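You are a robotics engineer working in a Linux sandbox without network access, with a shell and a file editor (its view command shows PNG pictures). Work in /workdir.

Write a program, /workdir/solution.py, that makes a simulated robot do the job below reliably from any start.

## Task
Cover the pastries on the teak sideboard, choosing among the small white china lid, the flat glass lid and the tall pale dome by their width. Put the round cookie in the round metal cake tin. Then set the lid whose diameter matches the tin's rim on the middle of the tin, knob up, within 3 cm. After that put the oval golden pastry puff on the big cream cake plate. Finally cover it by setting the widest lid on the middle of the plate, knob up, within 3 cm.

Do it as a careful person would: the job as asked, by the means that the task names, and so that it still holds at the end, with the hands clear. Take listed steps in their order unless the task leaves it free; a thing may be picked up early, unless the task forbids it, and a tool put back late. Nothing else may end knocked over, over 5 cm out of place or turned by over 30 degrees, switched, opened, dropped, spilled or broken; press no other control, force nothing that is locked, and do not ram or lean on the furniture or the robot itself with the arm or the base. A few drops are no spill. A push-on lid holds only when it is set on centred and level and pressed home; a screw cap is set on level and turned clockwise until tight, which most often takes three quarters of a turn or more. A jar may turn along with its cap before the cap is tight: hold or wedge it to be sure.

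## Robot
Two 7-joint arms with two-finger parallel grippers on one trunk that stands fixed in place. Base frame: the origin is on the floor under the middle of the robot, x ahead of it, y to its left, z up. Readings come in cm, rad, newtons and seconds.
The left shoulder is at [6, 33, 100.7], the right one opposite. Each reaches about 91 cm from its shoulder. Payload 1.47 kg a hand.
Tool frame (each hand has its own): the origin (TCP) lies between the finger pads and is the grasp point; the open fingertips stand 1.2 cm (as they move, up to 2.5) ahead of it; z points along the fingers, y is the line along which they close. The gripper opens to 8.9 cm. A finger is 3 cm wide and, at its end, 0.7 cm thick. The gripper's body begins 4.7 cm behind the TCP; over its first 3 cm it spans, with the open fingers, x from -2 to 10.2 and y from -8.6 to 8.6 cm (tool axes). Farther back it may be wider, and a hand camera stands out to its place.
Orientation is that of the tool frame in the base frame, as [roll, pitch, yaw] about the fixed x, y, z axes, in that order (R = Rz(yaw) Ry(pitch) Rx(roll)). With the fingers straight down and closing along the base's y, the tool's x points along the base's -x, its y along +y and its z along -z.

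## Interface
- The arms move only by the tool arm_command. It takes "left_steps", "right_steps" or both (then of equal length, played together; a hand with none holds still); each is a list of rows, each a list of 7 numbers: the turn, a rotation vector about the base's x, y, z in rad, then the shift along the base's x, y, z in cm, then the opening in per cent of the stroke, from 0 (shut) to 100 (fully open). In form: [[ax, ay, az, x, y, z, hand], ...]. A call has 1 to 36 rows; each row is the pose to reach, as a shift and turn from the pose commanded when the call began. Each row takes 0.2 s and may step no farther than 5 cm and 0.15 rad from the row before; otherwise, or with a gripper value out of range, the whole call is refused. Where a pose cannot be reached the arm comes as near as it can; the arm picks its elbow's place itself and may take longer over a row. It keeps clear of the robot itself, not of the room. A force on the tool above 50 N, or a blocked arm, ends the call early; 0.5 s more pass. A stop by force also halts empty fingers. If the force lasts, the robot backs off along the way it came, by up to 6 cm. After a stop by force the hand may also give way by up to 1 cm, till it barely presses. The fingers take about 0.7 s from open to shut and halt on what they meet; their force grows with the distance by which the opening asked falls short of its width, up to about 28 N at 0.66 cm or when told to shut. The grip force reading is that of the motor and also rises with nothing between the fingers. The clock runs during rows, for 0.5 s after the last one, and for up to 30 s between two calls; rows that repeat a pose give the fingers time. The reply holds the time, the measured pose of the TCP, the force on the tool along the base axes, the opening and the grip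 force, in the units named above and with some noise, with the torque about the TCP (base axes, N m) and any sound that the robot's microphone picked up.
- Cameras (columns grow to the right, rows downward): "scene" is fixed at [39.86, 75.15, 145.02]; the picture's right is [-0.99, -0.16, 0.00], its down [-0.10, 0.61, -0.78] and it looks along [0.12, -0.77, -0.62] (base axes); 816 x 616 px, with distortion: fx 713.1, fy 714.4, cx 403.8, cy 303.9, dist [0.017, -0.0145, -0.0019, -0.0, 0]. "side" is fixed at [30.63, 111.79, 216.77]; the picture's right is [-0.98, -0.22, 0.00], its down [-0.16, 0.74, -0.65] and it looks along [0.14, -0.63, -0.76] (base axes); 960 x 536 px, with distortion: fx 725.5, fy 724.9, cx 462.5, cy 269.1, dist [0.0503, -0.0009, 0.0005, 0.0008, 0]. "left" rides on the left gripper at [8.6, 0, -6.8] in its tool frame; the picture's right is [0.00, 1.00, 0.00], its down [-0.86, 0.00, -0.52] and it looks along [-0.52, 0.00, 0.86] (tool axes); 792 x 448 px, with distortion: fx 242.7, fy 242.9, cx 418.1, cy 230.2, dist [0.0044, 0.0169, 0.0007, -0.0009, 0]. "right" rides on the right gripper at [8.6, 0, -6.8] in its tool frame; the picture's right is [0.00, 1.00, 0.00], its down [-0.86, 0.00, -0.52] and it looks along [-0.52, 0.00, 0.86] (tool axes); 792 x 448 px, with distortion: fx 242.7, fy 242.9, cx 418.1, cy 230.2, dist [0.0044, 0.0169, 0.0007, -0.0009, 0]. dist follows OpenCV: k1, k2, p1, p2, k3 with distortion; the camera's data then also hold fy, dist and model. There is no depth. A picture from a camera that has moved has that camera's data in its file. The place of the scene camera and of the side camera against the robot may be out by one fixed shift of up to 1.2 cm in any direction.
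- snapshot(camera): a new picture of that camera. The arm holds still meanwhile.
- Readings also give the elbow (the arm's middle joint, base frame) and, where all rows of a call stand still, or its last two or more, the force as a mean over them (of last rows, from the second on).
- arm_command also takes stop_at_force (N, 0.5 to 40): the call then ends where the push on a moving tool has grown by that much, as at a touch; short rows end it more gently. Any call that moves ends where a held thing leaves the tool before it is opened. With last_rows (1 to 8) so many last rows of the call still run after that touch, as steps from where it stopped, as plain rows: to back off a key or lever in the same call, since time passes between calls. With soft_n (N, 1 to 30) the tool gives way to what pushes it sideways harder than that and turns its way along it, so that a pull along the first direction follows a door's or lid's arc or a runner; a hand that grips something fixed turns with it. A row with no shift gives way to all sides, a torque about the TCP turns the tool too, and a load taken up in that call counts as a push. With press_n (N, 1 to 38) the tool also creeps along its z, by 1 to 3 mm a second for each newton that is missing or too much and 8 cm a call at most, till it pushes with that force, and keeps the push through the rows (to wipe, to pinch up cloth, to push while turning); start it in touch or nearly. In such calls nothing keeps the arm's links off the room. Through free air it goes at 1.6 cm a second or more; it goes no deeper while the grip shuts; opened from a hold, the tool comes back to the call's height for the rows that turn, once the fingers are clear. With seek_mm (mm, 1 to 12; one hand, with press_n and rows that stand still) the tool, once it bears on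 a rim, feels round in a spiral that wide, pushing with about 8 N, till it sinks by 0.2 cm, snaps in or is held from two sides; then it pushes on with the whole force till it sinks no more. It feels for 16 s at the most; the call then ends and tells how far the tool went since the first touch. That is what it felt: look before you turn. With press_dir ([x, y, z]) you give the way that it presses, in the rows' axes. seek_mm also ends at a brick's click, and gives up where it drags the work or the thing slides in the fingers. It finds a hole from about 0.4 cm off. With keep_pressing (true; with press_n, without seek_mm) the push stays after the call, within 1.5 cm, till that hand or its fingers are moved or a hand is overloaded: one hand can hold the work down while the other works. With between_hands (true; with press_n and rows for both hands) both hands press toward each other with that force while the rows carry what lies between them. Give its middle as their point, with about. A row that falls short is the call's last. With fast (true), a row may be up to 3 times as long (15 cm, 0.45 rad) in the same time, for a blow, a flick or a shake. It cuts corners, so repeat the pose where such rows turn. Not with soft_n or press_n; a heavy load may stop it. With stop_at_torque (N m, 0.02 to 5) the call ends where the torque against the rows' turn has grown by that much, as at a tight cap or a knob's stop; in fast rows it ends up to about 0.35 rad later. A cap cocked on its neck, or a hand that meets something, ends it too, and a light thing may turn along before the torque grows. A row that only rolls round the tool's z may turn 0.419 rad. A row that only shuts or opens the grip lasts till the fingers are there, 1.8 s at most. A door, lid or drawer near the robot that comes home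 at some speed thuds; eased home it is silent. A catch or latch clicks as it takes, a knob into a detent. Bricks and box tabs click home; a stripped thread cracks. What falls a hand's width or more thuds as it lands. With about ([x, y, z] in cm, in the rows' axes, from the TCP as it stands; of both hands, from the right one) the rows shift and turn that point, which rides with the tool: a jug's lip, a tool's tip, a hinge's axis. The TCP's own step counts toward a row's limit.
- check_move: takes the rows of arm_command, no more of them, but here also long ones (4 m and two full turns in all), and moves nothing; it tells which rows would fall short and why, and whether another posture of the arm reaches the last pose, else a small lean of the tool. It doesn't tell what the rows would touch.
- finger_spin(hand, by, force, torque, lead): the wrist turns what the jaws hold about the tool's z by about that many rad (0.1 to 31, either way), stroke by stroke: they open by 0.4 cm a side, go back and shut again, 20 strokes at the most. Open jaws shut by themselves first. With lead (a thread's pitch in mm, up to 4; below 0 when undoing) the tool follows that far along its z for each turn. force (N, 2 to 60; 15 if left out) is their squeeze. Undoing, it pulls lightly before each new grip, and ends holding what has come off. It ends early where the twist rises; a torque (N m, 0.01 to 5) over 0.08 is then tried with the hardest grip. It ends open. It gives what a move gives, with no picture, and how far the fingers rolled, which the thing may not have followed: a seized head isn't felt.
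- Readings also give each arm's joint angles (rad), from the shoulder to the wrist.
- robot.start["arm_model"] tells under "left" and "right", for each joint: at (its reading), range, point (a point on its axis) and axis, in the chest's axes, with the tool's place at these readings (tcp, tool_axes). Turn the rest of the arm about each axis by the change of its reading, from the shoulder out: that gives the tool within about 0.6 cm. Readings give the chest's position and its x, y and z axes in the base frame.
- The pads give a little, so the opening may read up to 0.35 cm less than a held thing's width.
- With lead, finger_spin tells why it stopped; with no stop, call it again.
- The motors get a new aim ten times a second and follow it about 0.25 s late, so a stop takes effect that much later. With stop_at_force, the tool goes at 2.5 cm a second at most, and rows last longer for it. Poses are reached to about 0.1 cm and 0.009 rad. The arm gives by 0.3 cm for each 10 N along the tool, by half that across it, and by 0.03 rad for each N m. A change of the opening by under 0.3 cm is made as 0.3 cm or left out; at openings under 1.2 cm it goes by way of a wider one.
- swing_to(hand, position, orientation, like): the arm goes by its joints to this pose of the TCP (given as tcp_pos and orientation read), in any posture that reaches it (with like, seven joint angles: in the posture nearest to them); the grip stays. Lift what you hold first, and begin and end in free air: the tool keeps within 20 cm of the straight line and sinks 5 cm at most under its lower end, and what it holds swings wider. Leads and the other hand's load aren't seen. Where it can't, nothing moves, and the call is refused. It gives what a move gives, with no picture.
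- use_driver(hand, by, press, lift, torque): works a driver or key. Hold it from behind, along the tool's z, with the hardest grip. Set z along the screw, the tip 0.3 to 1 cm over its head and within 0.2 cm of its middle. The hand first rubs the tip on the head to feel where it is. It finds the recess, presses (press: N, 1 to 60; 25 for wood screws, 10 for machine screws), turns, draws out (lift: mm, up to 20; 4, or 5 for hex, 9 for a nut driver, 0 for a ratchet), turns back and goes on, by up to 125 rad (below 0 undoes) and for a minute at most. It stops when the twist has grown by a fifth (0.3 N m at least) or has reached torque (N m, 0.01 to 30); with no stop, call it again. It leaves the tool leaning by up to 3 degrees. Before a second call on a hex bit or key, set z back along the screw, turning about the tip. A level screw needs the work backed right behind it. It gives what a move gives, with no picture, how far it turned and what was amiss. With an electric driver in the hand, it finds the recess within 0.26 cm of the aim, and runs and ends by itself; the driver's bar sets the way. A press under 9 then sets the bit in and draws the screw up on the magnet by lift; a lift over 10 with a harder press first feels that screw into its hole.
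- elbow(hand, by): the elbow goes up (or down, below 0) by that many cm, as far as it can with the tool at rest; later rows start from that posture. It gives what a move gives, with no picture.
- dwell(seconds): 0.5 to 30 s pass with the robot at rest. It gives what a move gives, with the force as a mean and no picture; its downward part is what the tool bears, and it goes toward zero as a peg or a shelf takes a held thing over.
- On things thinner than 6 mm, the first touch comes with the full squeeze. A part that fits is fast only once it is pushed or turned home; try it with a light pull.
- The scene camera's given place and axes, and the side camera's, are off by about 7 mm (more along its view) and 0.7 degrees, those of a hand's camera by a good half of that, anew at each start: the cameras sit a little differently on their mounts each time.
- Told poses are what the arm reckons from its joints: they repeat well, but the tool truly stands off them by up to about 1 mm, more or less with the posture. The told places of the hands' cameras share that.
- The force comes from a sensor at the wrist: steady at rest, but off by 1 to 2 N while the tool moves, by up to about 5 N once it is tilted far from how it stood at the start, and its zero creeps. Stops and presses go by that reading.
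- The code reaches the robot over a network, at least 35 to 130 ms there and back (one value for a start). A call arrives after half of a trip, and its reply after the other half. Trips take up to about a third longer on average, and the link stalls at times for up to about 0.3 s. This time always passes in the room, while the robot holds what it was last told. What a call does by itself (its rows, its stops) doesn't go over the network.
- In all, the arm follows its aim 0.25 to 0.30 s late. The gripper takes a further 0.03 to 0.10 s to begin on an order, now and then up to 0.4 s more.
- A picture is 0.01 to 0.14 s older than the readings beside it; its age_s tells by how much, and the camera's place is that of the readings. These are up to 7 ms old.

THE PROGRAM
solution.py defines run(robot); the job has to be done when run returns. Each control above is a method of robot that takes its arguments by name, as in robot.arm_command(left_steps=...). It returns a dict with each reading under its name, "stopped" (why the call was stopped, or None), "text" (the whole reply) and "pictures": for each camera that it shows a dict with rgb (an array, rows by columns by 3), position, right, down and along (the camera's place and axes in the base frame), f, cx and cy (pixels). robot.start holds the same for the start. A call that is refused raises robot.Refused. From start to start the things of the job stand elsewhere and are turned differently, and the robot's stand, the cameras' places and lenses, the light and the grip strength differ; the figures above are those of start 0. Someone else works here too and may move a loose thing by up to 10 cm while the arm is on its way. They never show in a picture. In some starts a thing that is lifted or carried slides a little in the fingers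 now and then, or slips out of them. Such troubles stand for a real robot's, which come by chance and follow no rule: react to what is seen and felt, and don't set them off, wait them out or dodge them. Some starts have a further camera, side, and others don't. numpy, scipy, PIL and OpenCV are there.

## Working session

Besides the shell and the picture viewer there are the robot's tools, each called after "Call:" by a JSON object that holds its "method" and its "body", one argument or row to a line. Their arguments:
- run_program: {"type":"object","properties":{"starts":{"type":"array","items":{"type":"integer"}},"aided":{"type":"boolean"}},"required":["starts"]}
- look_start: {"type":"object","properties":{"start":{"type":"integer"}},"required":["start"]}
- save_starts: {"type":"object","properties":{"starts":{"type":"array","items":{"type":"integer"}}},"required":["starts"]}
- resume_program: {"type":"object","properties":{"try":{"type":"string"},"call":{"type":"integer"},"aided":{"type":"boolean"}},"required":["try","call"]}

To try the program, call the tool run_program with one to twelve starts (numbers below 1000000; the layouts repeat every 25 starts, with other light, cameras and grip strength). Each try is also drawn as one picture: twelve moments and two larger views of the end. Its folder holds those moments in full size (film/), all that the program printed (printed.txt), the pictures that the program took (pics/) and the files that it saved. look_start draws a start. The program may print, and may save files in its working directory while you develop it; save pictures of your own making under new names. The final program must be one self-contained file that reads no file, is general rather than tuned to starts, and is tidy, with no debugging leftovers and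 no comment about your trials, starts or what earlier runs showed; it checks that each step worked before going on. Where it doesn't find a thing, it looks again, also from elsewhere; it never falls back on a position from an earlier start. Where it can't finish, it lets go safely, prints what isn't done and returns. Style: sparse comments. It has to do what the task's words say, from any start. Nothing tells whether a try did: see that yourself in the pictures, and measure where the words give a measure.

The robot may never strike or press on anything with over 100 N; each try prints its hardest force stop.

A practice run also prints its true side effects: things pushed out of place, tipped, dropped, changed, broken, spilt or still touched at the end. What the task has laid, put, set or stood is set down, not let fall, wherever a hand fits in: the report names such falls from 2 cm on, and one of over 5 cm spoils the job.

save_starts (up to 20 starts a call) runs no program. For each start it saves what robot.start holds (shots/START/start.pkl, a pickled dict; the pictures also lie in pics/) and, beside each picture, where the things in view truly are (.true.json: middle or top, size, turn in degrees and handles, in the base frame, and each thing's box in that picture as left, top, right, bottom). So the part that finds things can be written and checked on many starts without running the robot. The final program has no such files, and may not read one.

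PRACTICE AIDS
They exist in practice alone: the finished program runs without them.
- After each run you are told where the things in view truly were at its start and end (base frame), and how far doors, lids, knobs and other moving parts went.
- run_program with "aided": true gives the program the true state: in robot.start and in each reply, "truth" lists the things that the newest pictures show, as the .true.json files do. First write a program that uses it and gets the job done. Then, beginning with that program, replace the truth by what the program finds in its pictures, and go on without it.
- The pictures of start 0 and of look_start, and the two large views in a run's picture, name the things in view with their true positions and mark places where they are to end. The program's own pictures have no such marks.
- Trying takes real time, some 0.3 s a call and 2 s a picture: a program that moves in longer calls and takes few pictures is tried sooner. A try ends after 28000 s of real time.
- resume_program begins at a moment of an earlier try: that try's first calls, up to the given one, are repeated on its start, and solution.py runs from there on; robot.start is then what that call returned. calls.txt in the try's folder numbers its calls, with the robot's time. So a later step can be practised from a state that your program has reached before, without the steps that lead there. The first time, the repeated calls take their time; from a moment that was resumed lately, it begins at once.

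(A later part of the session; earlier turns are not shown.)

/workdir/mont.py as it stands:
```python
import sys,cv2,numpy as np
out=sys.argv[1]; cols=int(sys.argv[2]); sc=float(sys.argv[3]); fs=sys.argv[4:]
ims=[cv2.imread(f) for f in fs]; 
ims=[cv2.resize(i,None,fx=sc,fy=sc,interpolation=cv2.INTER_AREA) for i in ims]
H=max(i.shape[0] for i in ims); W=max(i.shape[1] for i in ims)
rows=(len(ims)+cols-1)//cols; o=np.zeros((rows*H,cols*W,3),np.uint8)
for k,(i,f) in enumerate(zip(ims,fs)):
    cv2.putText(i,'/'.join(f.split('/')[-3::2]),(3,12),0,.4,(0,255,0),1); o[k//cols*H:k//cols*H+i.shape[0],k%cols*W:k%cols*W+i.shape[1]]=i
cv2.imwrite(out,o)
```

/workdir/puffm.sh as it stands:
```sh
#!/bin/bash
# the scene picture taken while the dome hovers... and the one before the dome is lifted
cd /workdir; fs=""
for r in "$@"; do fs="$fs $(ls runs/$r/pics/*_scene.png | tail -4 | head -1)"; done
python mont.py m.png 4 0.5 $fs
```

View /workdir/m.png

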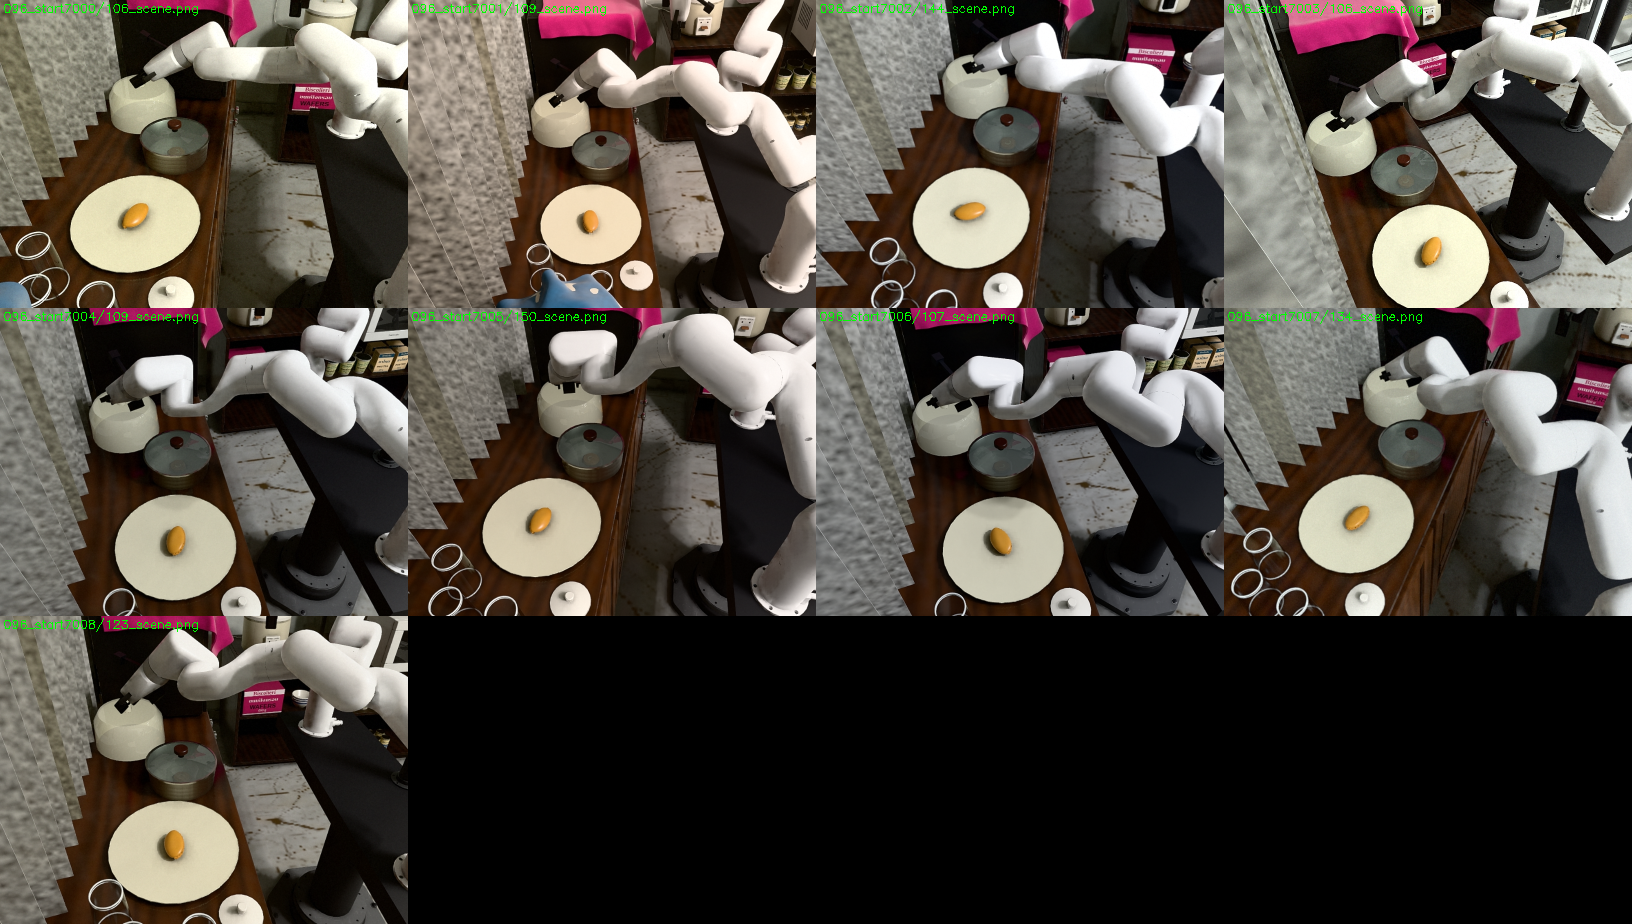

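Call:
{"method": "run_program", "body": {
  "starts": [7009,7011,7012,7013,7014,7015,7016,7017,7018,7019]
}}

```text
start 7009: the program ran to its end; ended at 140 s after 112 calls; force stops 0; side effects: none; picture: runs/097_start7009/film.png
truly, at the start (base frame, cm): cashew cookie middle [44.0, -22.6, 83.4], turned 88.0 degrees; round cake tin middle [54.0, -5.0, 86.0], turned -90.0 degrees; glass pot lid middle [74.0, -4.0, 85.2], turned -90.0 degrees; curry puff middle [52.7, -22.8, 84.3], turned 109.0 degrees; cake plate middle [58.0, 20.0, 83.9], turned -90.0 degrees; cake dome middle [67.7, -24.0, 89.5], turned -90.0 degrees; china mug lid middle [47.0, 37.0, 84.5], turned -90.0 degrees
truly, at the end (base frame, cm): cashew cookie middle [54.1, -4.8, 83.7], turned 89.0 degrees; round cake tin middle [54.0, -5.0, 86.0], turned -90.0 degrees; glass pot lid middle [54.1, -5.0, 91.2], turned -84.0 degrees; cake plate middle [58.0, 20.0, 83.9], turned -90.0 degrees; cake dome middle [58.5, 20.1, 90.5], turned -89.0 degrees; big black oven door middle [43.0, -62.3, 103.1], turned to 0.0 degrees (shut 0.0, open 88.0); pink towel middle [51.4, -66.0, 117.3], its own corners [[40.9, -33.8, 103.7], [42.1, -100.9, 104.9], [72.2, -98.2, 113.3], [72.1, -34.3, 113.0]], 69% lying open; back blind slat middle [82.0, -2.8, 145.5], turned to 0.0 degrees (shut -2.0, open 70.0); back blind slat middle [82.0, 4.9, 145.5], turned to 0.0 degrees (shut -2.0, open 70.0); back blind slat middle [82.0, -10.4, 145.5], turned to 0.0 degrees (shut -2.0, open 70.0)
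truly, parts that move: big black oven door turns from 0 (shut) to 88 (open) degrees: 0 at the start, 0 to 0 on the way, 0 at the end; back blind slat turns from -2 (shut) to 70 (open) degrees: 0 at the start, 0 to 0 on the way, 0 at the end; back blind slat turns from -2 (shut) to 70 (open) degrees: 0 at the start, 0 to 0 on the way, 0 at the end; teak sideboard eighth door turns from 0 (shut) to 100 (open) degrees: 0 at the start, 0 to 0 on the way, 0 at the end; back blind slat turns from -2 (shut) to 70 (open) degrees: 0 at the start, 0 to 0 on the way, 0 at the end; back blind slat turns from -2 (shut) to 70 (open) degrees: 0 at the start, 0 to 0 on the way, 0 at the end; back blind slat turns from -2 (shut) to 70 (open) degrees: 0 at the start, 0 to 0 on the way, 0 at the end

start 7011: the program ran to its end; ended at 182 s after 135 calls; force stops 0; side effects: none; picture: runs/097_start7011/film.png
truly, at the start (base frame, cm): cashew cookie middle [62.9, -9.1, 83.4], turned -11.0 degrees; round cake tin middle [64.0, 5.0, 86.0], turned -90.0 degrees; glass pot lid middle [84.0, 6.0, 85.2], turned -90.0 degrees; curry puff middle [59.6, -18.7, 84.3], turned -156.0 degrees; cake plate middle [68.0, 30.0, 83.9], turned -90.0 degrees; cake dome middle [77.7, -14.0, 89.5], turned -90.0 degrees
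truly, at the end (base frame, cm): cashew cookie middle [64.0, 5.0, 83.7], turned -14.0 degrees; round cake tin middle [64.0, 5.0, 86.0], turned -90.0 degrees; glass pot lid middle [64.1, 5.0, 91.2], turned -92.0 degrees; cake plate middle [68.0, 30.0, 83.9], turned -90.0 degrees; cake dome middle [67.9, 30.1, 90.5], turned -92.0 degrees; big black oven door middle [53.0, -52.3, 103.1], turned to 0.0 degrees (shut 0.0, open 88.0); pink towel middle [61.4, -56.0, 117.3], its own corners [[50.9, -23.8, 103.7], [52.1, -90.9, 104.9], [82.2, -88.2, 113.3], [82.1, -24.3, 113.0]], 69% lying open; back blind slat middle [92.0, 7.2, 145.5], turned to 0.0 degrees (shut -2.0, open 70.0); back blind slat middle [92.0, 14.9, 145.5], turned to -0.0 degrees (shut -2.0, open 70.0); back blind slat middle [92.0, -0.4, 145.5], turned to 0.0 degrees (shut -2.0, open 70.0)
truly, parts that move: big black oven door turns from 0 (shut) to 88 (open) degrees: 0 at the start, 0 to 0 on the way, 0 at the end; back blind slat turns from -2 (shut) to 70 (open) degrees: 0 at the start, 0 to 0 on the way, 0 at the end; back blind slat turns from -2 (shut) to 70 (open) degrees: 0 at the start, 0 to 0 on the way, -0 at the end; teak sideboard eighth door turns from 0 (shut) to 100 (open) degrees: 0 at the start, 0 to 0 on the way, 0 at the end; back blind slat turns from -2 (shut) to 70 (open) degrees: 0 at the start, 0 to 0 on the way, 0 at the end; back blind slat turns from -2 (shut) to 70 (open) degrees: 0 at the start, 0 to 0 on the way, 0 at the end; back blind slat turns from -2 (shut) to 70 (open) degrees: 0 at the start, 0 to 0 on the way, 0 at the end

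start 7012: the program ran to its end; ended at 203 s after 143 calls; force stops 0; side effects: none; picture: runs/097_start7012/film.png
truly, at the start (base frame, cm): cashew cookie middle [55.9, -22.0, 83.4], turned -104.0 degrees; round cake tin middle [59.0, -5.0, 86.0], turned -90.0 degrees; glass pot lid middle [79.0, -4.0, 85.2], turned -90.0 degrees; curry puff middle [49.3, -25.7, 84.3], turned -80.0 degrees; cake plate middle [63.0, 20.0, 83.9], turned -90.0 degrees; cake dome middle [72.7, -24.0, 89.5], turned -90.0 degrees; big black oven door middle [48.0, -62.4, 103.1], turned to 0.0 degrees (shut 0.0, open 88.0); china mug lid middle [52.0, 37.0, 84.5], turned -90.0 degrees; pink towel middle [56.4, -66.0, 117.3], its own corners [[45.9, -33.8, 103.7], [47.0, -100.9, 104.9], [77.2, -98.2, 113.3], [77.1, -34.3, 113.0]], 69% lying open
truly, at the end (base frame, cm): cashew cookie middle [59.1, -5.2, 83.7], turned -56.0 degrees; round cake tin middle [59.0, -5.0, 86.0], turned -90.0 degrees; glass pot lid middle [59.1, -5.3, 91.2], turned -90.0 degrees; cake plate middle [63.0, 20.0, 83.9], turned -90.0 degrees; cake dome middle [62.9, 19.7, 90.5], turned -104.0 degrees; china mug lid middle [52.0, 37.0, 84.5], turned -90.0 degrees; drinking glass middle [61.0, 45.0, 88.8], turned -90.0 degrees; back blind slat middle [87.0, -2.8, 145.5], turned to 0.0 degrees (shut -2.0, open 70.0); back blind slat middle [87.0, 4.9, 145.5], turned to 0.0 degrees (shut -2.0, open 70.0); back blind slat middle [87.0, -10.4, 145.5], turned to 0.0 degrees (shut -2.0, open 70.0)
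truly, parts that move: big black oven door turns from 0 (shut) to 88 (open) degrees: 0 at the start, 0 to 0 on the way, 0 at the end; back blind slat turns from -2 (shut) to 70 (open) degrees: 0 at the start, 0 to 0 on the way, 0 at the end; back blind slat turns from -2 (shut) to 70 (open) degrees: 0 at the start, 0 to 0 on the way, 0 at the end; teak sideboard eighth door turns from 0 (shut) to 100 (open) degrees: 0 at the start, 0 to 0 on the way, 0 at the end; back blind slat turns from -2 (shut) to 70 (open) degrees: 0 at the start, 0 to 0 on the way, 0 at the end

start 7013: the program ran to its end; ended at 151 s after 115 calls; force stops 0; side effects: none; picture: runs/097_start7013/film.png
truly, at the start (base frame, cm): cashew cookie middle [50.6, -20.6, 83.4], turned -103.0 degrees; round cake tin middle [54.0, -5.0, 86.0], turned -90.0 degrees; glass pot lid middle [74.0, -4.0, 85.2], turned -90.0 degrees; curry puff middle [46.6, -29.3, 84.3], turned 108.0 degrees; cake plate middle [58.0, 20.0, 83.9], turned -90.0 degrees; cake dome middle [67.7, -24.0, 89.5], turned -90.0 degrees; china mug lid middle [47.0, 37.0, 84.5], turned -90.0 degrees; drinking glass middle [56.0, 45.0, 88.8], turned -90.0 degrees; big black oven door middle [43.0, -62.4, 103.1], turned to 0.0 degrees (shut 0.0, open 88.0)
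truly, at the end (base frame, cm): cashew cookie middle [51.3, -10.1, 83.7], turned -108.0 degrees; round cake tin middle [51.3, -10.0, 86.0], turned -89.0 degrees; glass pot lid middle [51.2, -10.0, 91.2], turned -90.0 degrees; cake plate middle [58.0, 20.0, 83.9], turned -90.0 degrees; cake dome middle [57.9, 20.0, 90.5], turned -88.0 degrees; big black oven door middle [43.0, -62.4, 103.1], turned to 0.0 degrees (shut 0.0, open 88.0); pink towel middle [51.4, -66.0, 117.3], its own corners [[40.9, -33.8, 103.7], [42.0, -100.9, 104.9], [72.2, -98.2, 113.3], [72.1, -34.3, 113.0]], 69% lying open; back blind slat middle [82.0, -2.8, 145.5], turned to 0.0 degrees (shut -2.0, open 70.0); back blind slat middle [82.0, 4.9, 145.5], turned to 0.0 degrees (shut -2.0, open 70.0)
truly, parts that move: big black oven door turns from 0 (shut) to 88 (open) degrees: 0 at the start, 0 to 0 on the way, 0 at the end; back blind slat turns from -2 (shut) to 70 (open) degrees: 0 at the start, 0 to 0 on the way, 0 at the end; back blind slat turns from -2 (shut) to 70 (open) degrees: 0 at the start, 0 to 0 on the way, 0 at the end; teak sideboard eighth door turns from 0 (shut) to 100 (open) degrees: 0 at the start, 0 to 0 on the way, 0 at the end; back blind slat turns from -2 (shut) to 70 (open) degrees: 0 at the start, 0 to 0 on the way, 0 at the end; back blind slat turns from -2 (shut) to 70 (open) degrees: 0 at the start, 0 to 0 on the way, 0 at the end; back blind slat turns from -2 (shut) to 70 (open) degrees: 0 at the start, 0 to 0 on the way, 0 at the end

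start 7014: the program ran to its end; ended at 144 s after 112 calls; force stops 0; side effects: none; picture: runs/097_start7014/film.png
truly, at the start (base frame, cm): cashew cookie middle [49.6, -13.6, 83.4], turned -145.0 degrees; round cake tin middle [58.4, 1.7, 86.0], turned 91.0 degrees; glass pot lid middle [79.0, 1.0, 85.2], turned -90.0 degrees; curry puff middle [51.8, -23.2, 84.3], turned 73.0 degrees; cake plate middle [63.0, 25.0, 83.9], turned -90.0 degrees; cake dome middle [72.7, -19.0, 89.5], turned -90.0 degrees; china mug lid middle [52.0, 42.0, 84.5], turned -90.0 degrees; drinking glass middle [61.0, 50.0, 88.8], turned -90.0 degrees; drinking glass middle [75.0, 42.0, 88.8], turned -90.0 degrees; big black oven door middle [48.0, -57.4, 103.1], turned to 0.0 degrees (shut 0.0, open 88.0)
truly, at the end (base frame, cm): cashew cookie middle [58.4, 1.8, 83.7], turned -145.0 degrees; round cake tin middle [58.4, 1.7, 86.0], turned 91.0 degrees; glass pot lid middle [58.5, 1.6, 91.2], turned -90.0 degrees; cake plate middle [63.0, 25.0, 83.9], turned -90.0 degrees; cake dome middle [63.1, 24.7, 90.5], turned -93.0 degrees; big black oven door middle [48.0, -57.4, 103.1], turned to 0.0 degrees (shut 0.0, open 88.0); pink towel middle [56.4, -61.0, 117.3], its own corners [[45.9, -28.8, 103.7], [47.0, -95.9, 104.9], [77.2, -93.2, 113.3], [77.1, -29.3, 113.0]], 69% lying open; back blind slat middle [87.0, 2.2, 145.5], turned to 0.0 degrees (shut -2.0, open 70.0); back blind slat middle [87.0, 9.9, 145.5], turned to 0.0 degrees (shut -2.0, open 70.0)
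truly, parts that move: big black oven door turns from 0 (shut) to 88 (open) degrees: 0 at the start, 0 to 0 on the way, 0 at the end; back blind slat turns from -2 (shut) to 70 (open) degrees: 0 at the start, 0 to 0 on the way, 0 at the end; back blind slat turns from -2 (shut) to 70 (open) degrees: 0 at the start, 0 to 0 on the way, 0 at the end; teak sideboard eighth door turns from 0 (shut) to 100 (open) degrees: 0 at the start, 0 to 0 on the way, 0 at the end; back blind slat turns from -2 (shut) to 70 (open) degrees: 0 at the start, 0 to 0 on the way, 0 at the end; back blind slat turns from -2 (shut) to 70 (open) degrees: 0 at the start, 0 to 0 on the way, 0 at the end

start 7015: the program ran to its end; ended at 240 s after 181 calls; force stops 0; side effects: none; picture: runs/097_start7015/film.png
truly, at the start (base frame, cm): cashew cookie middle [61.5, -14.7, 83.4], turned -56.0 degrees; round cake tin middle [64.0, 0.0, 86.0], turned -90.0 degrees; glass pot lid middle [84.0, 1.0, 85.2], turned -90.0 degrees; curry puff middle [55.5, -21.9, 84.3], turned 7.0 degrees; cake plate middle [68.0, 25.0, 83.9], turned -90.0 degrees; cake dome middle [77.7, -19.0, 89.5], turned -90.0 degrees; china mug lid middle [57.0, 42.0, 84.5], turned -90.0 degrees
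truly, at the end (base frame, cm): cashew cookie middle [64.1, 0.2, 83.7], turned -103.0 degrees; round cake tin middle [64.0, 0.0, 86.0], turned -90.0 degrees; glass pot lid middle [63.8, 0.2, 91.2], turned -85.0 degrees; cake plate middle [68.0, 25.0, 83.9], turned -90.0 degrees; cake dome middle [68.0, 25.0, 90.5], turned -88.0 degrees; big black oven door middle [53.0, -57.4, 103.1], turned to 0.0 degrees (shut 0.0, open 88.0); pink towel middle [61.4, -61.0, 117.3], its own corners [[50.9, -28.8, 103.7], [52.0, -95.9, 104.9], [82.2, -93.3, 113.3], [82.1, -29.3, 113.0]], 69% lying open; back blind slat middle [92.0, 2.2, 145.5], turned to 0.0 degrees (shut -2.0, open 70.0); back blind slat middle [92.0, 9.9, 145.5], turned to 0.0 degrees (shut -2.0, open 70.0)
truly, parts that move: big black oven door turns from 0 (shut) to 88 (open) degrees: 0 at the start, 0 to 0 on the way, 0 at the end; back blind slat turns from -2 (shut) to 70 (open) degrees: 0 at the start, 0 to 0 on the way, 0 at the end; back blind slat turns from -2 (shut) to 70 (open) degrees: 0 at the start, 0 to 0 on the way, 0 at the end; back blind slat turns from -2 (shut) to 70 (open) degrees: 0 at the start, 0 to 0 on the way, 0 at the end; teak sideboard eighth door turns from 0 (shut) to 100 (open) degrees: 0 at the start, 0 to 0 on the way, 0 at the end; back blind slat turns from -2 (shut) to 70 (open) degrees: 0 at the start, 0 to 0 on the way, 0 at the end
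Trying again: the dome slipped out

start 7016: the program ran to its end; ended at 157 s after 122 calls; force stops 0; side effects: none; picture: runs/097_start7016/film.png
truly, at the start (base frame, cm): cashew cookie middle [57.5, -13.8, 83.4], turned -74.0 degrees; round cake tin middle [59.0, 0.0, 86.0], turned -90.0 degrees; glass pot lid middle [79.0, 1.0, 85.2], turned -90.0 degrees; curry puff middle [51.0, -23.3, 84.3], turned 69.0 degrees; cake plate middle [63.0, 25.0, 83.9], turned -90.0 degrees; cake dome middle [72.7, -19.0, 89.5], turned -90.0 degrees; china mug lid middle [52.0, 42.0, 84.5], turned -90.0 degrees; drinking glass middle [61.0, 50.0, 88.8], turned -90.0 degrees; drinking glass middle [75.0, 42.0, 88.8], turned -90.0 degrees; big black oven door middle [48.0, -57.4, 103.1], turned to 0.0 degrees (shut 0.0, open 88.0)
truly, at the end (base frame, cm): cashew cookie middle [59.1, 0.3, 83.7], turned -79.0 degrees; round cake tin middle [59.0, 0.0, 86.0], turned -90.0 degrees; glass pot lid middle [59.2, 0.3, 91.2], turned -90.0 degrees; cake plate middle [63.0, 25.0, 83.9], turned -90.0 degrees; cake dome middle [63.4, 25.3, 90.5], turned -90.0 degrees; big black oven door middle [48.0, -57.4, 103.1], turned to 0.0 degrees (shut 0.0, open 88.0); pink towel middle [56.4, -61.0, 117.3], its own corners [[45.9, -28.8, 103.7], [47.0, -95.9, 104.9], [77.2, -93.2, 113.3], [77.1, -29.3, 113.0]], 69% lying open; back blind slat middle [87.0, 2.2, 145.5], turned to 0.0 degrees (shut -2.0, open 70.0); back blind slat middle [87.0, 9.9, 145.5], turned to 0.0 degrees (shut -2.0, open 70.0)
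truly, parts that move: big black oven door turns from 0 (shut) to 88 (open) degrees: 0 at the start, 0 to 0 on the way, 0 at the end; back blind slat turns from -2 (shut) to 70 (open) degrees: 0 at the start, 0 to 0 on the way, 0 at the end; teak sideboard eighth door turns from 0 (shut) to 100 (open) degrees: 0 at the start, 0 to 0 on the way, 0 at the end; back blind slat turns from -2 (shut) to 70 (open) degrees: 0 at the start, 0 to 0 on the way, 0 at the end; back blind slat turns from -2 (shut) to 70 (open) degrees: 0 at the start, 0 to 0 on the way, 0 at the end; back blind slat turns from -2 (shut) to 70 (open) degrees: 0 at the start, 0 to 0 on the way, 0 at the end; back blind slat turns from -2 (shut) to 70 (open) degrees: 0 at the start, 0 to 0 on the way, 0 at the end

start 7017: the program ran to its end; ended at 172 s after 137 calls; force stops 0; side effects: none; picture: runs/097_start7017/film.png
truly, at the start (base frame, cm): cashew cookie middle [50.6, -12.4, 83.4], turned 178.0 degrees; round cake tin middle [59.0, 0.0, 86.0], turned -90.0 degrees; glass pot lid middle [79.0, 1.0, 85.2], turned -90.0 degrees; curry puff middle [49.7, -23.5, 84.3], turned 24.0 degrees; cake plate middle [63.0, 25.0, 83.9], turned -90.0 degrees; cake dome middle [72.7, -19.0, 89.5], turned -90.0 degrees; china mug lid middle [52.0, 42.0, 84.5], turned -90.0 degrees
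truly, at the end (base frame, cm): cashew cookie middle [59.0, 0.1, 83.7], turned 176.0 degrees; round cake tin middle [59.0, 0.0, 86.0], turned -90.0 degrees; glass pot lid middle [59.1, 0.2, 91.2], turned -90.0 degrees; cake plate middle [63.0, 25.0, 83.9], turned -90.0 degrees; cake dome middle [62.9, 25.1, 90.5], turned -91.0 degrees; big black oven door middle [48.0, -57.3, 103.1], turned to 0.0 degrees (shut 0.0, open 88.0); pink towel middle [56.4, -61.0, 117.3], its own corners [[45.9, -28.8, 103.7], [47.1, -95.9, 104.9], [77.2, -93.2, 113.3], [77.1, -29.3, 113.0]], 69% lying open; back blind slat middle [87.0, 2.2, 145.5], turned to 0.0 degrees (shut -2.0, open 70.0); back blind slat middle [87.0, 9.9, 145.5], turned to 0.0 degrees (shut -2.0, open 70.0)
truly, parts that move: big black oven door turns from 0 (shut) to 88 (open) degrees: 0 at the start, 0 to 0 on the way, 0 at the end; back blind slat turns from -2 (shut) to 70 (open) degrees: 0 at the start, 0 to 0 on the way, 0 at the end; back blind slat turns from -2 (shut) to 70 (open) degrees: 0 at the start, 0 to 0 on the way, 0 at the end; teak sideboard eighth door turns from 0 (shut) to 100 (open) degrees: 0 at the start, 0 to 0 on the way, 0 at the end; back blind slat turns from -2 (shut) to 70 (open) degrees: 0 at the start, 0 to 0 on the way, 0 at the end; back blind slat turns from -2 (shut) to 70 (open) degrees: 0 at the start, 0 to 0 on the way, 0 at the end; back blind slat turns from -2 (shut) to 70 (open) degrees: 0 at the start, 0 to 0 on the way, 0 at the end

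start 7018: the program ran to its end; ended at 167 s after 135 calls; force stops 0; side effects: none; picture: runs/097_start7018/film.png
truly, at the start (base frame, cm): cashew cookie middle [52.7, -13.4, 83.4], turned 139.0 degrees; round cake tin middle [59.0, 0.0, 86.0], turned -90.0 degrees; glass pot lid middle [79.0, 1.0, 85.2], turned -90.0 degrees; curry puff middle [56.6, -23.6, 84.3], turned -118.0 degrees; cake plate middle [63.0, 25.0, 83.9], turned -90.0 degrees; cake dome middle [72.7, -19.0, 89.5], turned -90.0 degrees; china mug lid middle [52.0, 42.0, 84.5], turned -90.0 degrees; big black oven door middle [48.0, -57.3, 103.1], turned to 0.0 degrees (shut 0.0, open 88.0)
truly, at the end (base frame, cm): cashew cookie middle [59.0, 0.3, 83.7], turned 139.0 degrees; round cake tin middle [59.0, 0.0, 86.0], turned -90.0 degrees; glass pot lid middle [58.7, 0.3, 91.2], turned -92.0 degrees; cake plate middle [63.0, 25.0, 83.9], turned -90.0 degrees; cake dome middle [63.2, 25.0, 90.5], turned -95.0 degrees; big black oven door middle [48.0, -57.3, 103.1], turned to 0.0 degrees (shut 0.0, open 88.0); pink towel middle [56.4, -61.0, 117.3], its own corners [[45.9, -28.8, 103.7], [47.1, -95.9, 104.9], [77.2, -93.2, 113.3], [77.1, -29.3, 113.0]], 69% lying open; back blind slat middle [87.0, 2.2, 145.5], turned to 0.0 degrees (shut -2.0, open 70.0); back blind slat middle [87.0, 9.9, 145.5], turned to 0.0 degrees (shut -2.0, open 70.0)
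truly, parts that move: big black oven door turns from 0 (shut) to 88 (open) degrees: 0 at the start, 0 to 0 on the way, 0 at the end; back blind slat turns from -2 (shut) to 70 (open) degrees: 0 at the start, 0 to 0 on the way, 0 at the end; back blind slat turns from -2 (shut) to 70 (open) degrees: 0 at the start, 0 to 0 on the way, 0 at the end; teak sideboard eighth door turns from 0 (shut) to 100 (open) degrees: 0 at the start, 0 to 0 on the way, 0 at the end

start 7019: the program ran to its end; ended at 203 s after 157 calls; force stops 0; side effects: none; picture: runs/097_start7019/film.png
truly, at the start (base frame, cm): cashew cookie middle [65.7, -14.2, 83.4], turned 70.0 degrees; round cake tin middle [69.0, 0.0, 86.0], turned -90.0 degrees; glass pot lid middle [89.0, 1.0, 85.2], turned -90.0 degrees; curry puff middle [64.0, -25.0, 84.3], turned -90.0 degrees; cake plate middle [73.0, 25.0, 83.9], turned -90.0 degrees; cake dome middle [82.7, -19.0, 89.5], turned -90.0 degrees
truly, at the end (base frame, cm): cashew cookie middle [69.0, 0.2, 83.7], turned 89.0 degrees; round cake tin middle [69.0, 0.0, 86.0], turned -90.0 degrees; glass pot lid middle [69.1, 0.1, 91.2], turned -89.0 degrees; curry puff middle [73.1, 24.8, 85.1], turned -88.0 degrees; cake plate middle [73.0, 25.0, 83.9], turned -90.0 degrees; cake dome middle [72.6, 24.4, 90.5], turned -4.0 degrees
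truly, parts that move: big black oven door turns from 0 (shut) to 88 (open) degrees: 0 at the start, 0 to 0 on the way, 0 at the end; teak sideboard eighth door turns from 0 (shut) to 100 (open) degrees: 0 at the start, 0 to 0 on the way, 0 at the end
Trying again: the glass lid slipped out
```

```bash
cd /workdir && grep -n "keep to its way" -B32 -A40 solution.py | sed -n 1,140p; grep -n -i "swing" runs/096_start7035/calls.txt | cut -c1-400; ls runs/096_start7035
```

```text
559-        reach = np.tile([14, 14, 12, 0.1, 0.5, 0.6], 2)
560-        best, value = search(cost, -reach, reach, usual=0, size=64)
561-        if value > 2 * HOPELESS:
562-            raise Stuck(f"no clear way for the {hand} hand")
563-        self.go(hand, keys(best[None])[0])
564-
565-    def swing(self, hand, goal):
566-        """Take the empty hand by its joints to another posture, by the clearest way with two turning points."""
567-        arm, here = self.arms[hand], self.joints(hand)
568-        solids = np.r_[self.solids(), self.parked(other(hand)), [[0, 0, 0, 0, 0, TOP + 2, 200, 0]]]
569-
570-        def keys(trials):
571-            offsets = np.pad(trials.reshape(-1, 2, 7), ((0, 0), (1, 1), (0, 0)))
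572-            return np.clip(np.linspace(here, goal, 4) + offsets, *arm.limits.T)
573-
574-        def cost(trials):
575-            way = between(keys(trials), 0.15, 0.25)
576-            frames = [part.reshape(*way.shape[:2], *part.shape[1:]) for part in arm.forward(way.reshape(-1, 7))]
577-            return self.closeness(hand, frames, self.gap(hand), solids) + np.abs(trials).sum(1)
578-
579-        best, value = search(cost, [-0.7] * 14, [0.7] * 14, usual=0, size=96, rounds=6)
580-        if value > 2 * HOPELESS:
581-            raise Stuck(f"no room to turn the {hand} wrist over")
582-        self.way_back.setdefault(hand, here)
583-        way = between(keys(best[None]), 0.4, 0.7)[0]
584-        for joints, tcp, tool in zip(way.tolist(), *arm.forward(way)[:2]):
585-            angles = Rotation.from_matrix(tool).as_euler("xyz")
586-            try:
587-                self.reading = self.robot.swing_to(hand=hand, position=tcp.tolist(), orientation=angles.tolist(), like=joints)
588-            except self.robot.Refused as refusal:
589-                raise Stuck(str(refusal))
590-            if self.reading["stopped"] or np.abs(self.joints(hand) - joints).max() > 0.3:
591:                raise Stuck(f"the {hand} arm did not keep to its way")
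592-
593-    def turned_over(self, hand, point):
594-        """Joint angles and poses with the wrist turned over: only so can a hand stand upright close to its shoulder."""
595-        arm, bearing = self.arms[hand], self.bearing(hand, point)
596-        if np.linalg.norm((point - arm.points[0])[:2]) > 36:
597-            return []
598-        return [(np.array([1.5 * lean - arm.side * bearing, -0.4, -1.3 * lean, 2.4, 2.65 * lean, -0.8, 0]),
599-                 np.r_[point, 0, 0, bearing + np.pi] + 18 * UP) for lean in (-1, 1)]
600-
601-    def turn_over(self, hand, posture, goal):
602-        joints, pose = posture
603-        self.swing(hand, self.arms[hand].follow(joints, between(np.array([[pose, goal]]), 4, 0.2))[2][0])
604-        self.go(hand, goal)
605-
606-    def turn_back(self):
607-        for hand in list(self.way_back):
608-            self.swing(hand, self.way_back[hand])
609-            del self.way_back[hand]
610-
611-    def park(self, hand):
612-        """Draw a hand back beside its shoulder, out of the other's way."""
613-        home, here = HOMES[hand], self.pose(hand)
614-        if np.linalg.norm(here[:3] - home) < 12:
615-            return
616-
617-        def cost(trials):
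618-            effort = np.linalg.norm(trials[:, :3] - home, axis=1) + 3 * np.abs(trials[:, 3:] - here[3:]).sum(1)
619-            return self.strain(hand, trials[:, None], self.gap(hand), self.solids(), lead_in=True) + effort
620-
621-        self.travel(hand, search(cost, [*home - 6, 0, -0.2, -2.8], [*home + 6, 0, 0.5, 2.8], size=48)[0])
622-
623-    def take_up(self, hand):
624-        self.park(other(hand))
625-        self.hand = hand
626-
627-    def watch(self, point, height):
628-        """Bring a hand camera to look down on a point from about this height, its picture lying along the sideboard."""
629-        def cost(hand, trials):
630-            tool, solids = tool_axes(trials), np.r_[self.solids(), self.parked(other(hand))]
631-            ray = point - eye_of(trials)
4:4 18.5 s swing_to
5:5 19.8 s swing_to
6:6 21.2 s swing_to
7:7 22.6 s swing_to
8:8 24.2 s swing_to
9:9 25.5 s swing_to
38:38 59.4 s swing_to
39:39 60.9 s swing_to
40:40 63.1 s swing_to
41:41 64.5 s swing_to
42:42 66.6 s swing_to
43:43 68.0 s swing_to
69:69 105.5 s swing_to
70:70 107.0 s swing_to
71:71 108.8 s swing_to
72:72 110.2 s swing_to
73:73 111.6 s swing_to
74:74 113.1 s swing_to
98:98 141.7 s swing_to
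99:99 143.3 s swing_to
100:100 144.7 s swing_to
101:101 146.1 s swing_to
102:102 147.6 s swing_to
103:103 149.1 s swing_to
104:104 154.0 s swing_to
105:105 155.3 s swing_to
106:106 156.5 s swing_to
107:107 158.0 s swing_to
108:108 159.3 s swing_to
109:109 160.5 s swing_to
136:136 193.5 s swing_to
137:137 194.7 s swing_to
138:138 195.8 s swing_to
139:139 197.8 s swing_to
140:140 199.1 s swing_to
141:141 200.2 s swing_to
142:142 201.3 s swing_to
143:143 202.6 s swing_to
144:144 203.7 s swing_to
145:145 204.8 s swing_to
calls.txt
film
film.png
pics
printed.txt
solution.py
```

```bash
cd /workdir && ./puffm.sh $(cd runs; ls -d 097_*) ; sed -n 60,150p runs/096_start7035/calls.txt | cut -c1-200 | tr '\n' ';'
```

```text
60 90.2 s snapshot;61 91.5 s arm_command;62 92.8 s arm_command;63 94.4 s arm_command;64 95.5 s arm_command;65 96.9 s arm_command;66 97.1 s snapshot;67 97.2 s snapshot;68 97.4 s snapshot;69 105.5 s swing_to;70 107.0 s swing_to;71 108.8 s swing_to;72 110.2 s swing_to;73 111.6 s swing_to;74 113.1 s swing_to;75 113.9 s arm_command;76 114.0 s snapshot;77 114.3 s snapshot;78 114.5 s snapshot;79 119.2 s arm_command;80 119.4 s snapshot;81 121.5 s arm_command;82 121.7 s snapshot;83 121.9 s snapshot;84 122.1 s snapshot;85 124.1 s arm_command;86 125.1 s arm_command;87 126.9 s arm_command;88 127.8 s arm_command;89 130.5 s arm_command;90 131.6 s arm_command;91 133.9 s arm_command;92 135.2 s arm_command;93 136.2 s arm_command;94 138.3 s arm_command;95 138.4 s snapshot;96 138.6 s snapshot;97 138.8 s snapshot;98 141.7 s swing_to;99 143.3 s swing_to;100 144.7 s swing_to;101 146.1 s swing_to;102 147.6 s swing_to;103 149.1 s swing_to;104 154.0 s swing_to;105 155.3 s swing_to;106 156.5 s swing_to;107 158.0 s swing_to;108 159.3 s swing_to;109 160.5 s swing_to;110 161.9 s arm_command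;111 162.1 s snapshot;112 162.2 s snapshot;113 162.4 s snapshot;114 166.4 s arm_command;115 166.5 s snapshot;116 168.6 s arm_command;117 168.7 s snapshot;118 168.9 s snapshot;119 169.1 s snapshot;120 171.1 s arm_command;121 172.7 s arm_command;122 173.7 s arm_command;123 175.4 s arm_command;124 180.5 s arm_command;125 180.7 s snapshot;126 180.8 s snapshot;127 181.0 s snapshot;128 182.2 s arm_command;129 184.5 s arm_command;130 187.5 s arm_command;131 188.6 s arm_command;132 189.8 s arm_command;133 189.9 s snapshot;134 190.1 s snapshot;135 190.3 s snapshot;136 193.5 s swing_to;137 194.7 s swing_to;138 195.8 s swing_to;139 197.8 s swing_to;140 199.1 s swing_to;141 200.2 s swing_to;142 201.3 s swing_to;143 202.6 s swing_to;144 203.7 s swing_to;145 204.8 s swing_to;146 207.5 s arm_command;147 207.6 s snapshot;148 207.8 s snapshot;149 207.9 s snapshot;150 208.6 s snapshot;
```

View /workdir/m.png

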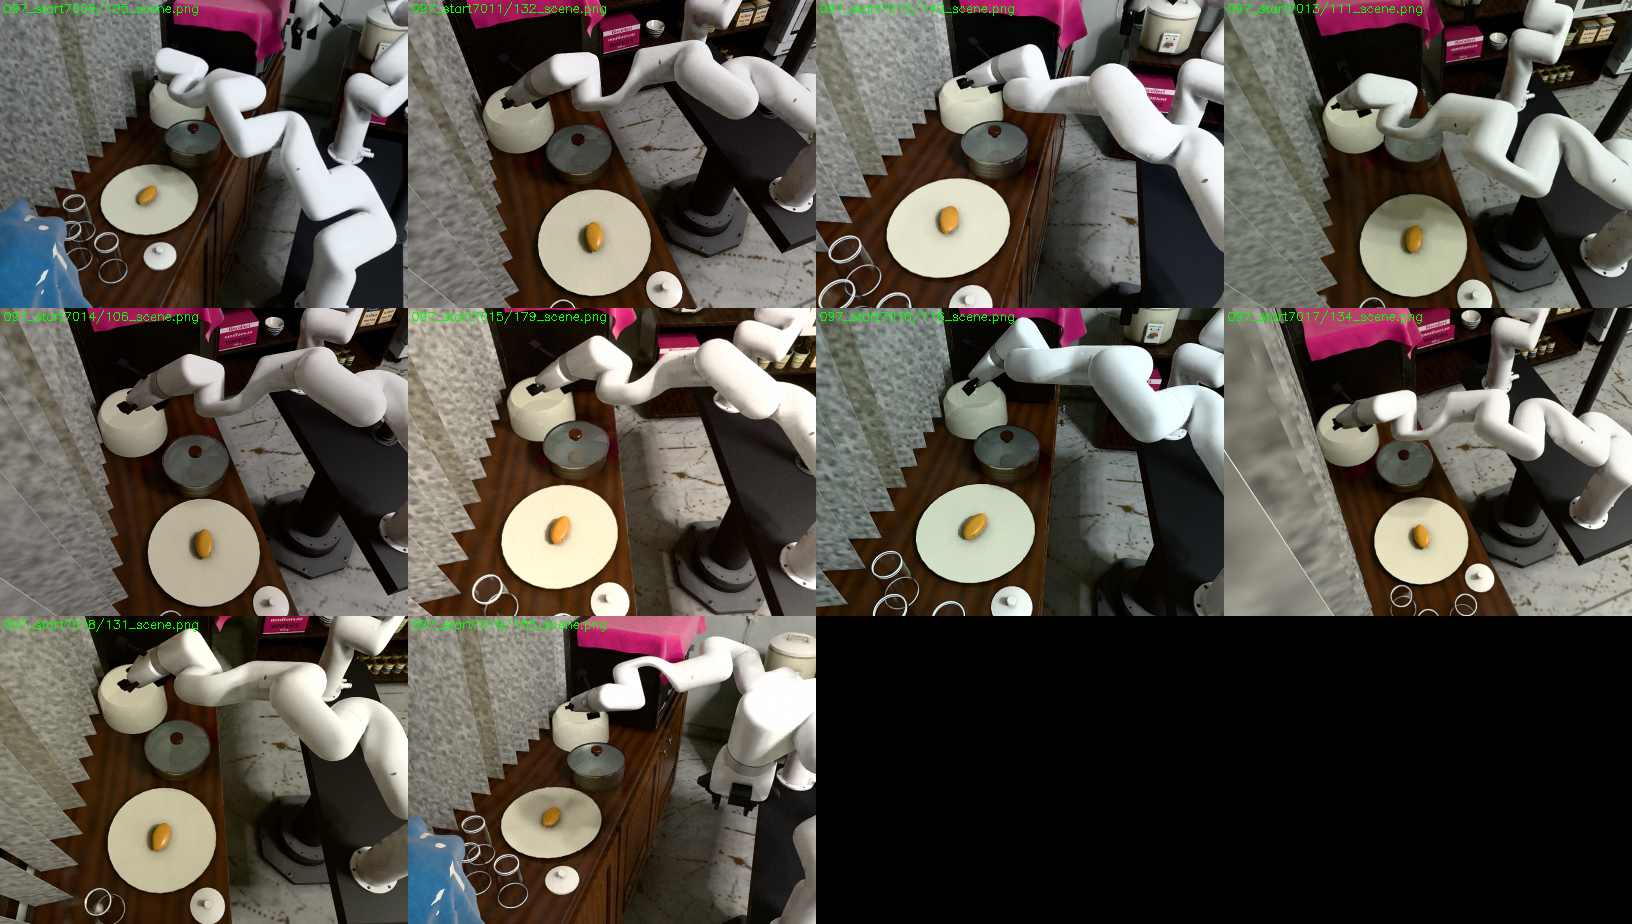

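View /workdir/runs/096_start7035/film.png

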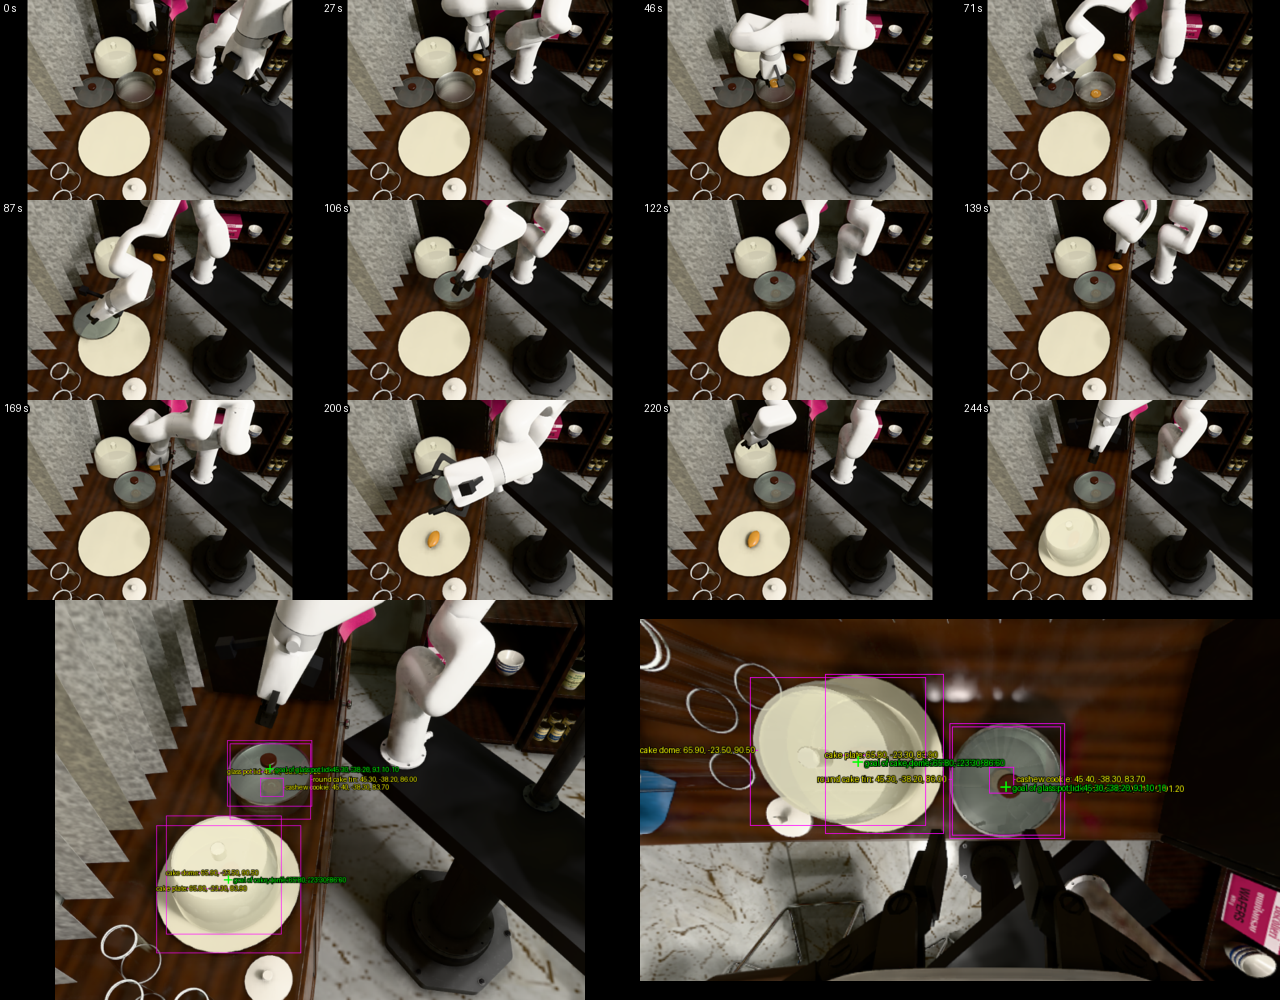

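```bash
cd /workdir && grep -n "def \|^class " solution.py | sed -n 1,200p | tr '\n' ';' ; echo; ls runs/096_start7035/pics | grep -v json | tr '\n' ' '
```

```text
51:class Stuck(Exception):;56:class Thing:;75:    def solids(self):;83:    def flat(self):;87:    def tumbled(self):;91:    def state(self):;94:    def settle(self, state):;97:    def seat(self, thing):;101:    def leeway(self):;105:    def span(self, heading):;110:    def opening(self, heading):;114:def known_things():;129:def wrap(angle):;133:def bundle(*parts):;137:def tool_axes(pose):;144:def eye_of(pose):;148:def fingertip(gap):;153:def grip_pose(thing, base, roll, tilt, heading, span, shy):;169:def tipping(lean):;174:def tipped(pose, about, lean):;182:def backed_off(pose, back, up):;186:def between(keys, stride, turn):;196:def search(cost, low, high, usual=np.nan, size=128, rounds=4):;211:def peaks(trials, costs, count, apart):;220:class Room:;223:    def __init__(self, x, y, heading):;228:    def boxes(self, spans):;232:    def to_base(self, points):;235:    def from_base(self, points):;238:    def gaps(self, points, solids):;250:def outside(a, b):;254:class Arm:;257:    def __init__(self, start, hand):;270:    def forward(self, joints):;280:    def follow(self, joints, poses):;304:    def spheres(self, frame, gap):;329:def ramp(value, low, high):;333:def white_balance(picture):;341:def surfaces(colour):;356:def across(edges, spread, count):;363:def outline(rings, states, eye, offsets, count):;376:class View:;379:    def __init__(self, picture, gains):;388:    def blank(self, middles, radii):;398:    def pixels(self, points):;402:    def layer(self, kind, rivals=()):;410:    def probe(self, layer, points):;419:    def match(self, layer, points):;424:    def likeness(self, layer, thing, states, slack=0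):;428:        def points(rings, count):;441:class Body:;444:    def __init__(self, robot):;452:    def gap(self, hand):;455:    def squeeze(self, hand):;458:    def joints(self, hand):;461:    def bearing(self, hand, point):;466:    def pose(self, hand):;472:    def bulk(self, hand):;476:    def solids(self, but=None):;480:    def parked(self, hand):;485:    def send(self, hand, rows, **guard):;490:    def set_gap(self, hand, gap):;494:    def move(self, hand, keys, stride=3.5, **guard):;509:    def nearest(self, hand, way):;512:    def go(self, hand, keys):;520:    def closeness(self, hand, frames, gap, solids, margin=0):;526:    def strain(self, hand, keys, gap, solids, lead_in=False, margin=0, posture=None):;542:    def travel(self, hand, goal, but=None):;548:        def keys(trials):;554:        def cost(trials):;565:    def swing(self, hand, goal):;570:        def keys(trials):;574:        def cost(trials):;593:    def turned_over(self, hand, point):;601:    def turn_over(self, hand, posture, goal):;606:    def turn_back(self):;611:    def park(self, hand):;617:        def cost(trials):;623:    def take_up(self, hand):;627:    def watch(self, point, height):;629:        def cost(hand, trials):;645:def other(hand):;649:class Sight(Body):;652:    def __init__(self, robot):;659:    def view(self, camera, picture=None):;672:    def align_with_fingers(self, hand, view):;678:        def cost(errors):;685:    def align_with_things(self, camera, view):;689:        def cost(errors, slack):;697:    def find_room(self, views):;701:        def cost(trials, spread, count):;707:        def refined(trial, spread):;721:    def resting(self, thing, trials):;744:    def guesses(self, thing):;751:    def fit(self, thing, views, measure=False):;758:        def cost(trials, slack=0):;765: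        def refined(trial):;785:    def find(self, thing, views, measure=False):;794:    def screened(self, thing, eyes):;800:    def look_again(self, thing, view):;803:    def check(self, thing, views):;811:    def check_others(self, thing, views):;821:    def views(self):;824:    def seek(self, thing, measure=False):;837:    def survey(self):;856:class Grip:;869:    def __post_init__(self):;873:    def pose(self, base, tip=0):;876:    def level(self, base, heading):;879:    def hover(self):;882:    def drawn_out(self):;885:    def shaky(self):;889:class Job(Sight):;890:    def __init__(self, robot):;895:    def in_place(self, thing, vessel):;902:    def arch(self, thing, start, goal):;914:    def way_out(self, thing, goal):;923:        def under_blind(places):;934:        def places(trials):;937:        def cost(trials):;954:    def way_over(self, grip, pose, start, goal):;961:    def plan_grip(self, hand, posture, thing, goal, path, size):;970:        def grips(trials):;973:        def cost(trials):;990:    def choose_grip(self, thing, goal):;1004:    def clearing(self, thing):;1009:        def crowding(trials):;1022:    def plan_slide(self, thing, goal):;1035:        def poses(trials):;1043:        def cost(hand, trials):;1054:    def draw_out(self, thing, goal):;1070:    def approach(self, grip):;1083:        def undisturbed(leeway):;1104:    def settle(self, grip):;1117:    def holds(self, grip):;1120:    def pinch(self, grip):;1137:    def carry(self, grip, keys, stride):;1152:    def lift(self, grip):;1164:    def cross(self, grip, goal):;1169:        def cost(trials):;1181:    def deliver(self, grip, vessel):;1189:    def lower(self, grip, level):;1202:    def release(self):;1211:    def held_at(self, grip):;1215:    def put_back(self):;1223:    def try_once(self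, thing, vessel):;1250:    def bring(self, thing, vessel):;1275:    def do(self):;1296:def run(robot):;
000_left.png 000_right.png 000_scene.png 000_side.png 004_right.png 014_right.png 015_scene.png 016_side.png 018_right.png 023_right.png 024_scene.png 025_side.png 032_right.png 033_scene.png 034_side.png 041_right.png 042_scene.png 043_side.png 053_right.png 054_scene.png 055_side.png 057_right.png 060_right.png 061_scene.png 062_side.png 068_right.png 069_scene.png 070_side.png 077_right.png 078_scene.png 079_side.png 089_right.png 090_scene.png 091_side.png 093_right.png 096_right.png 097_scene.png 098_side.png 111_right.png 112_scene.png 113_side.png 129_right.png 130_scene.png 131_side.png 133_right.png 135_right.png 136_scene.png 137_side.png 144_right.png 145_scene.png 146_side.png 152_right.png 153_scene.png 154_side.png 167_right.png 168_scene.png 169_side.png 170_right.png 171_scene.png 172_side.png 174_right.png 175_scene.png 176_side.png 178_right.png 180_right.png 181_scene.png 182_side.png 187_right.png 188_scene.png 189_side.png 195_right.png 196_scene.png 197_side.png 199_right.png 200_scene.png 201_side.png 
```

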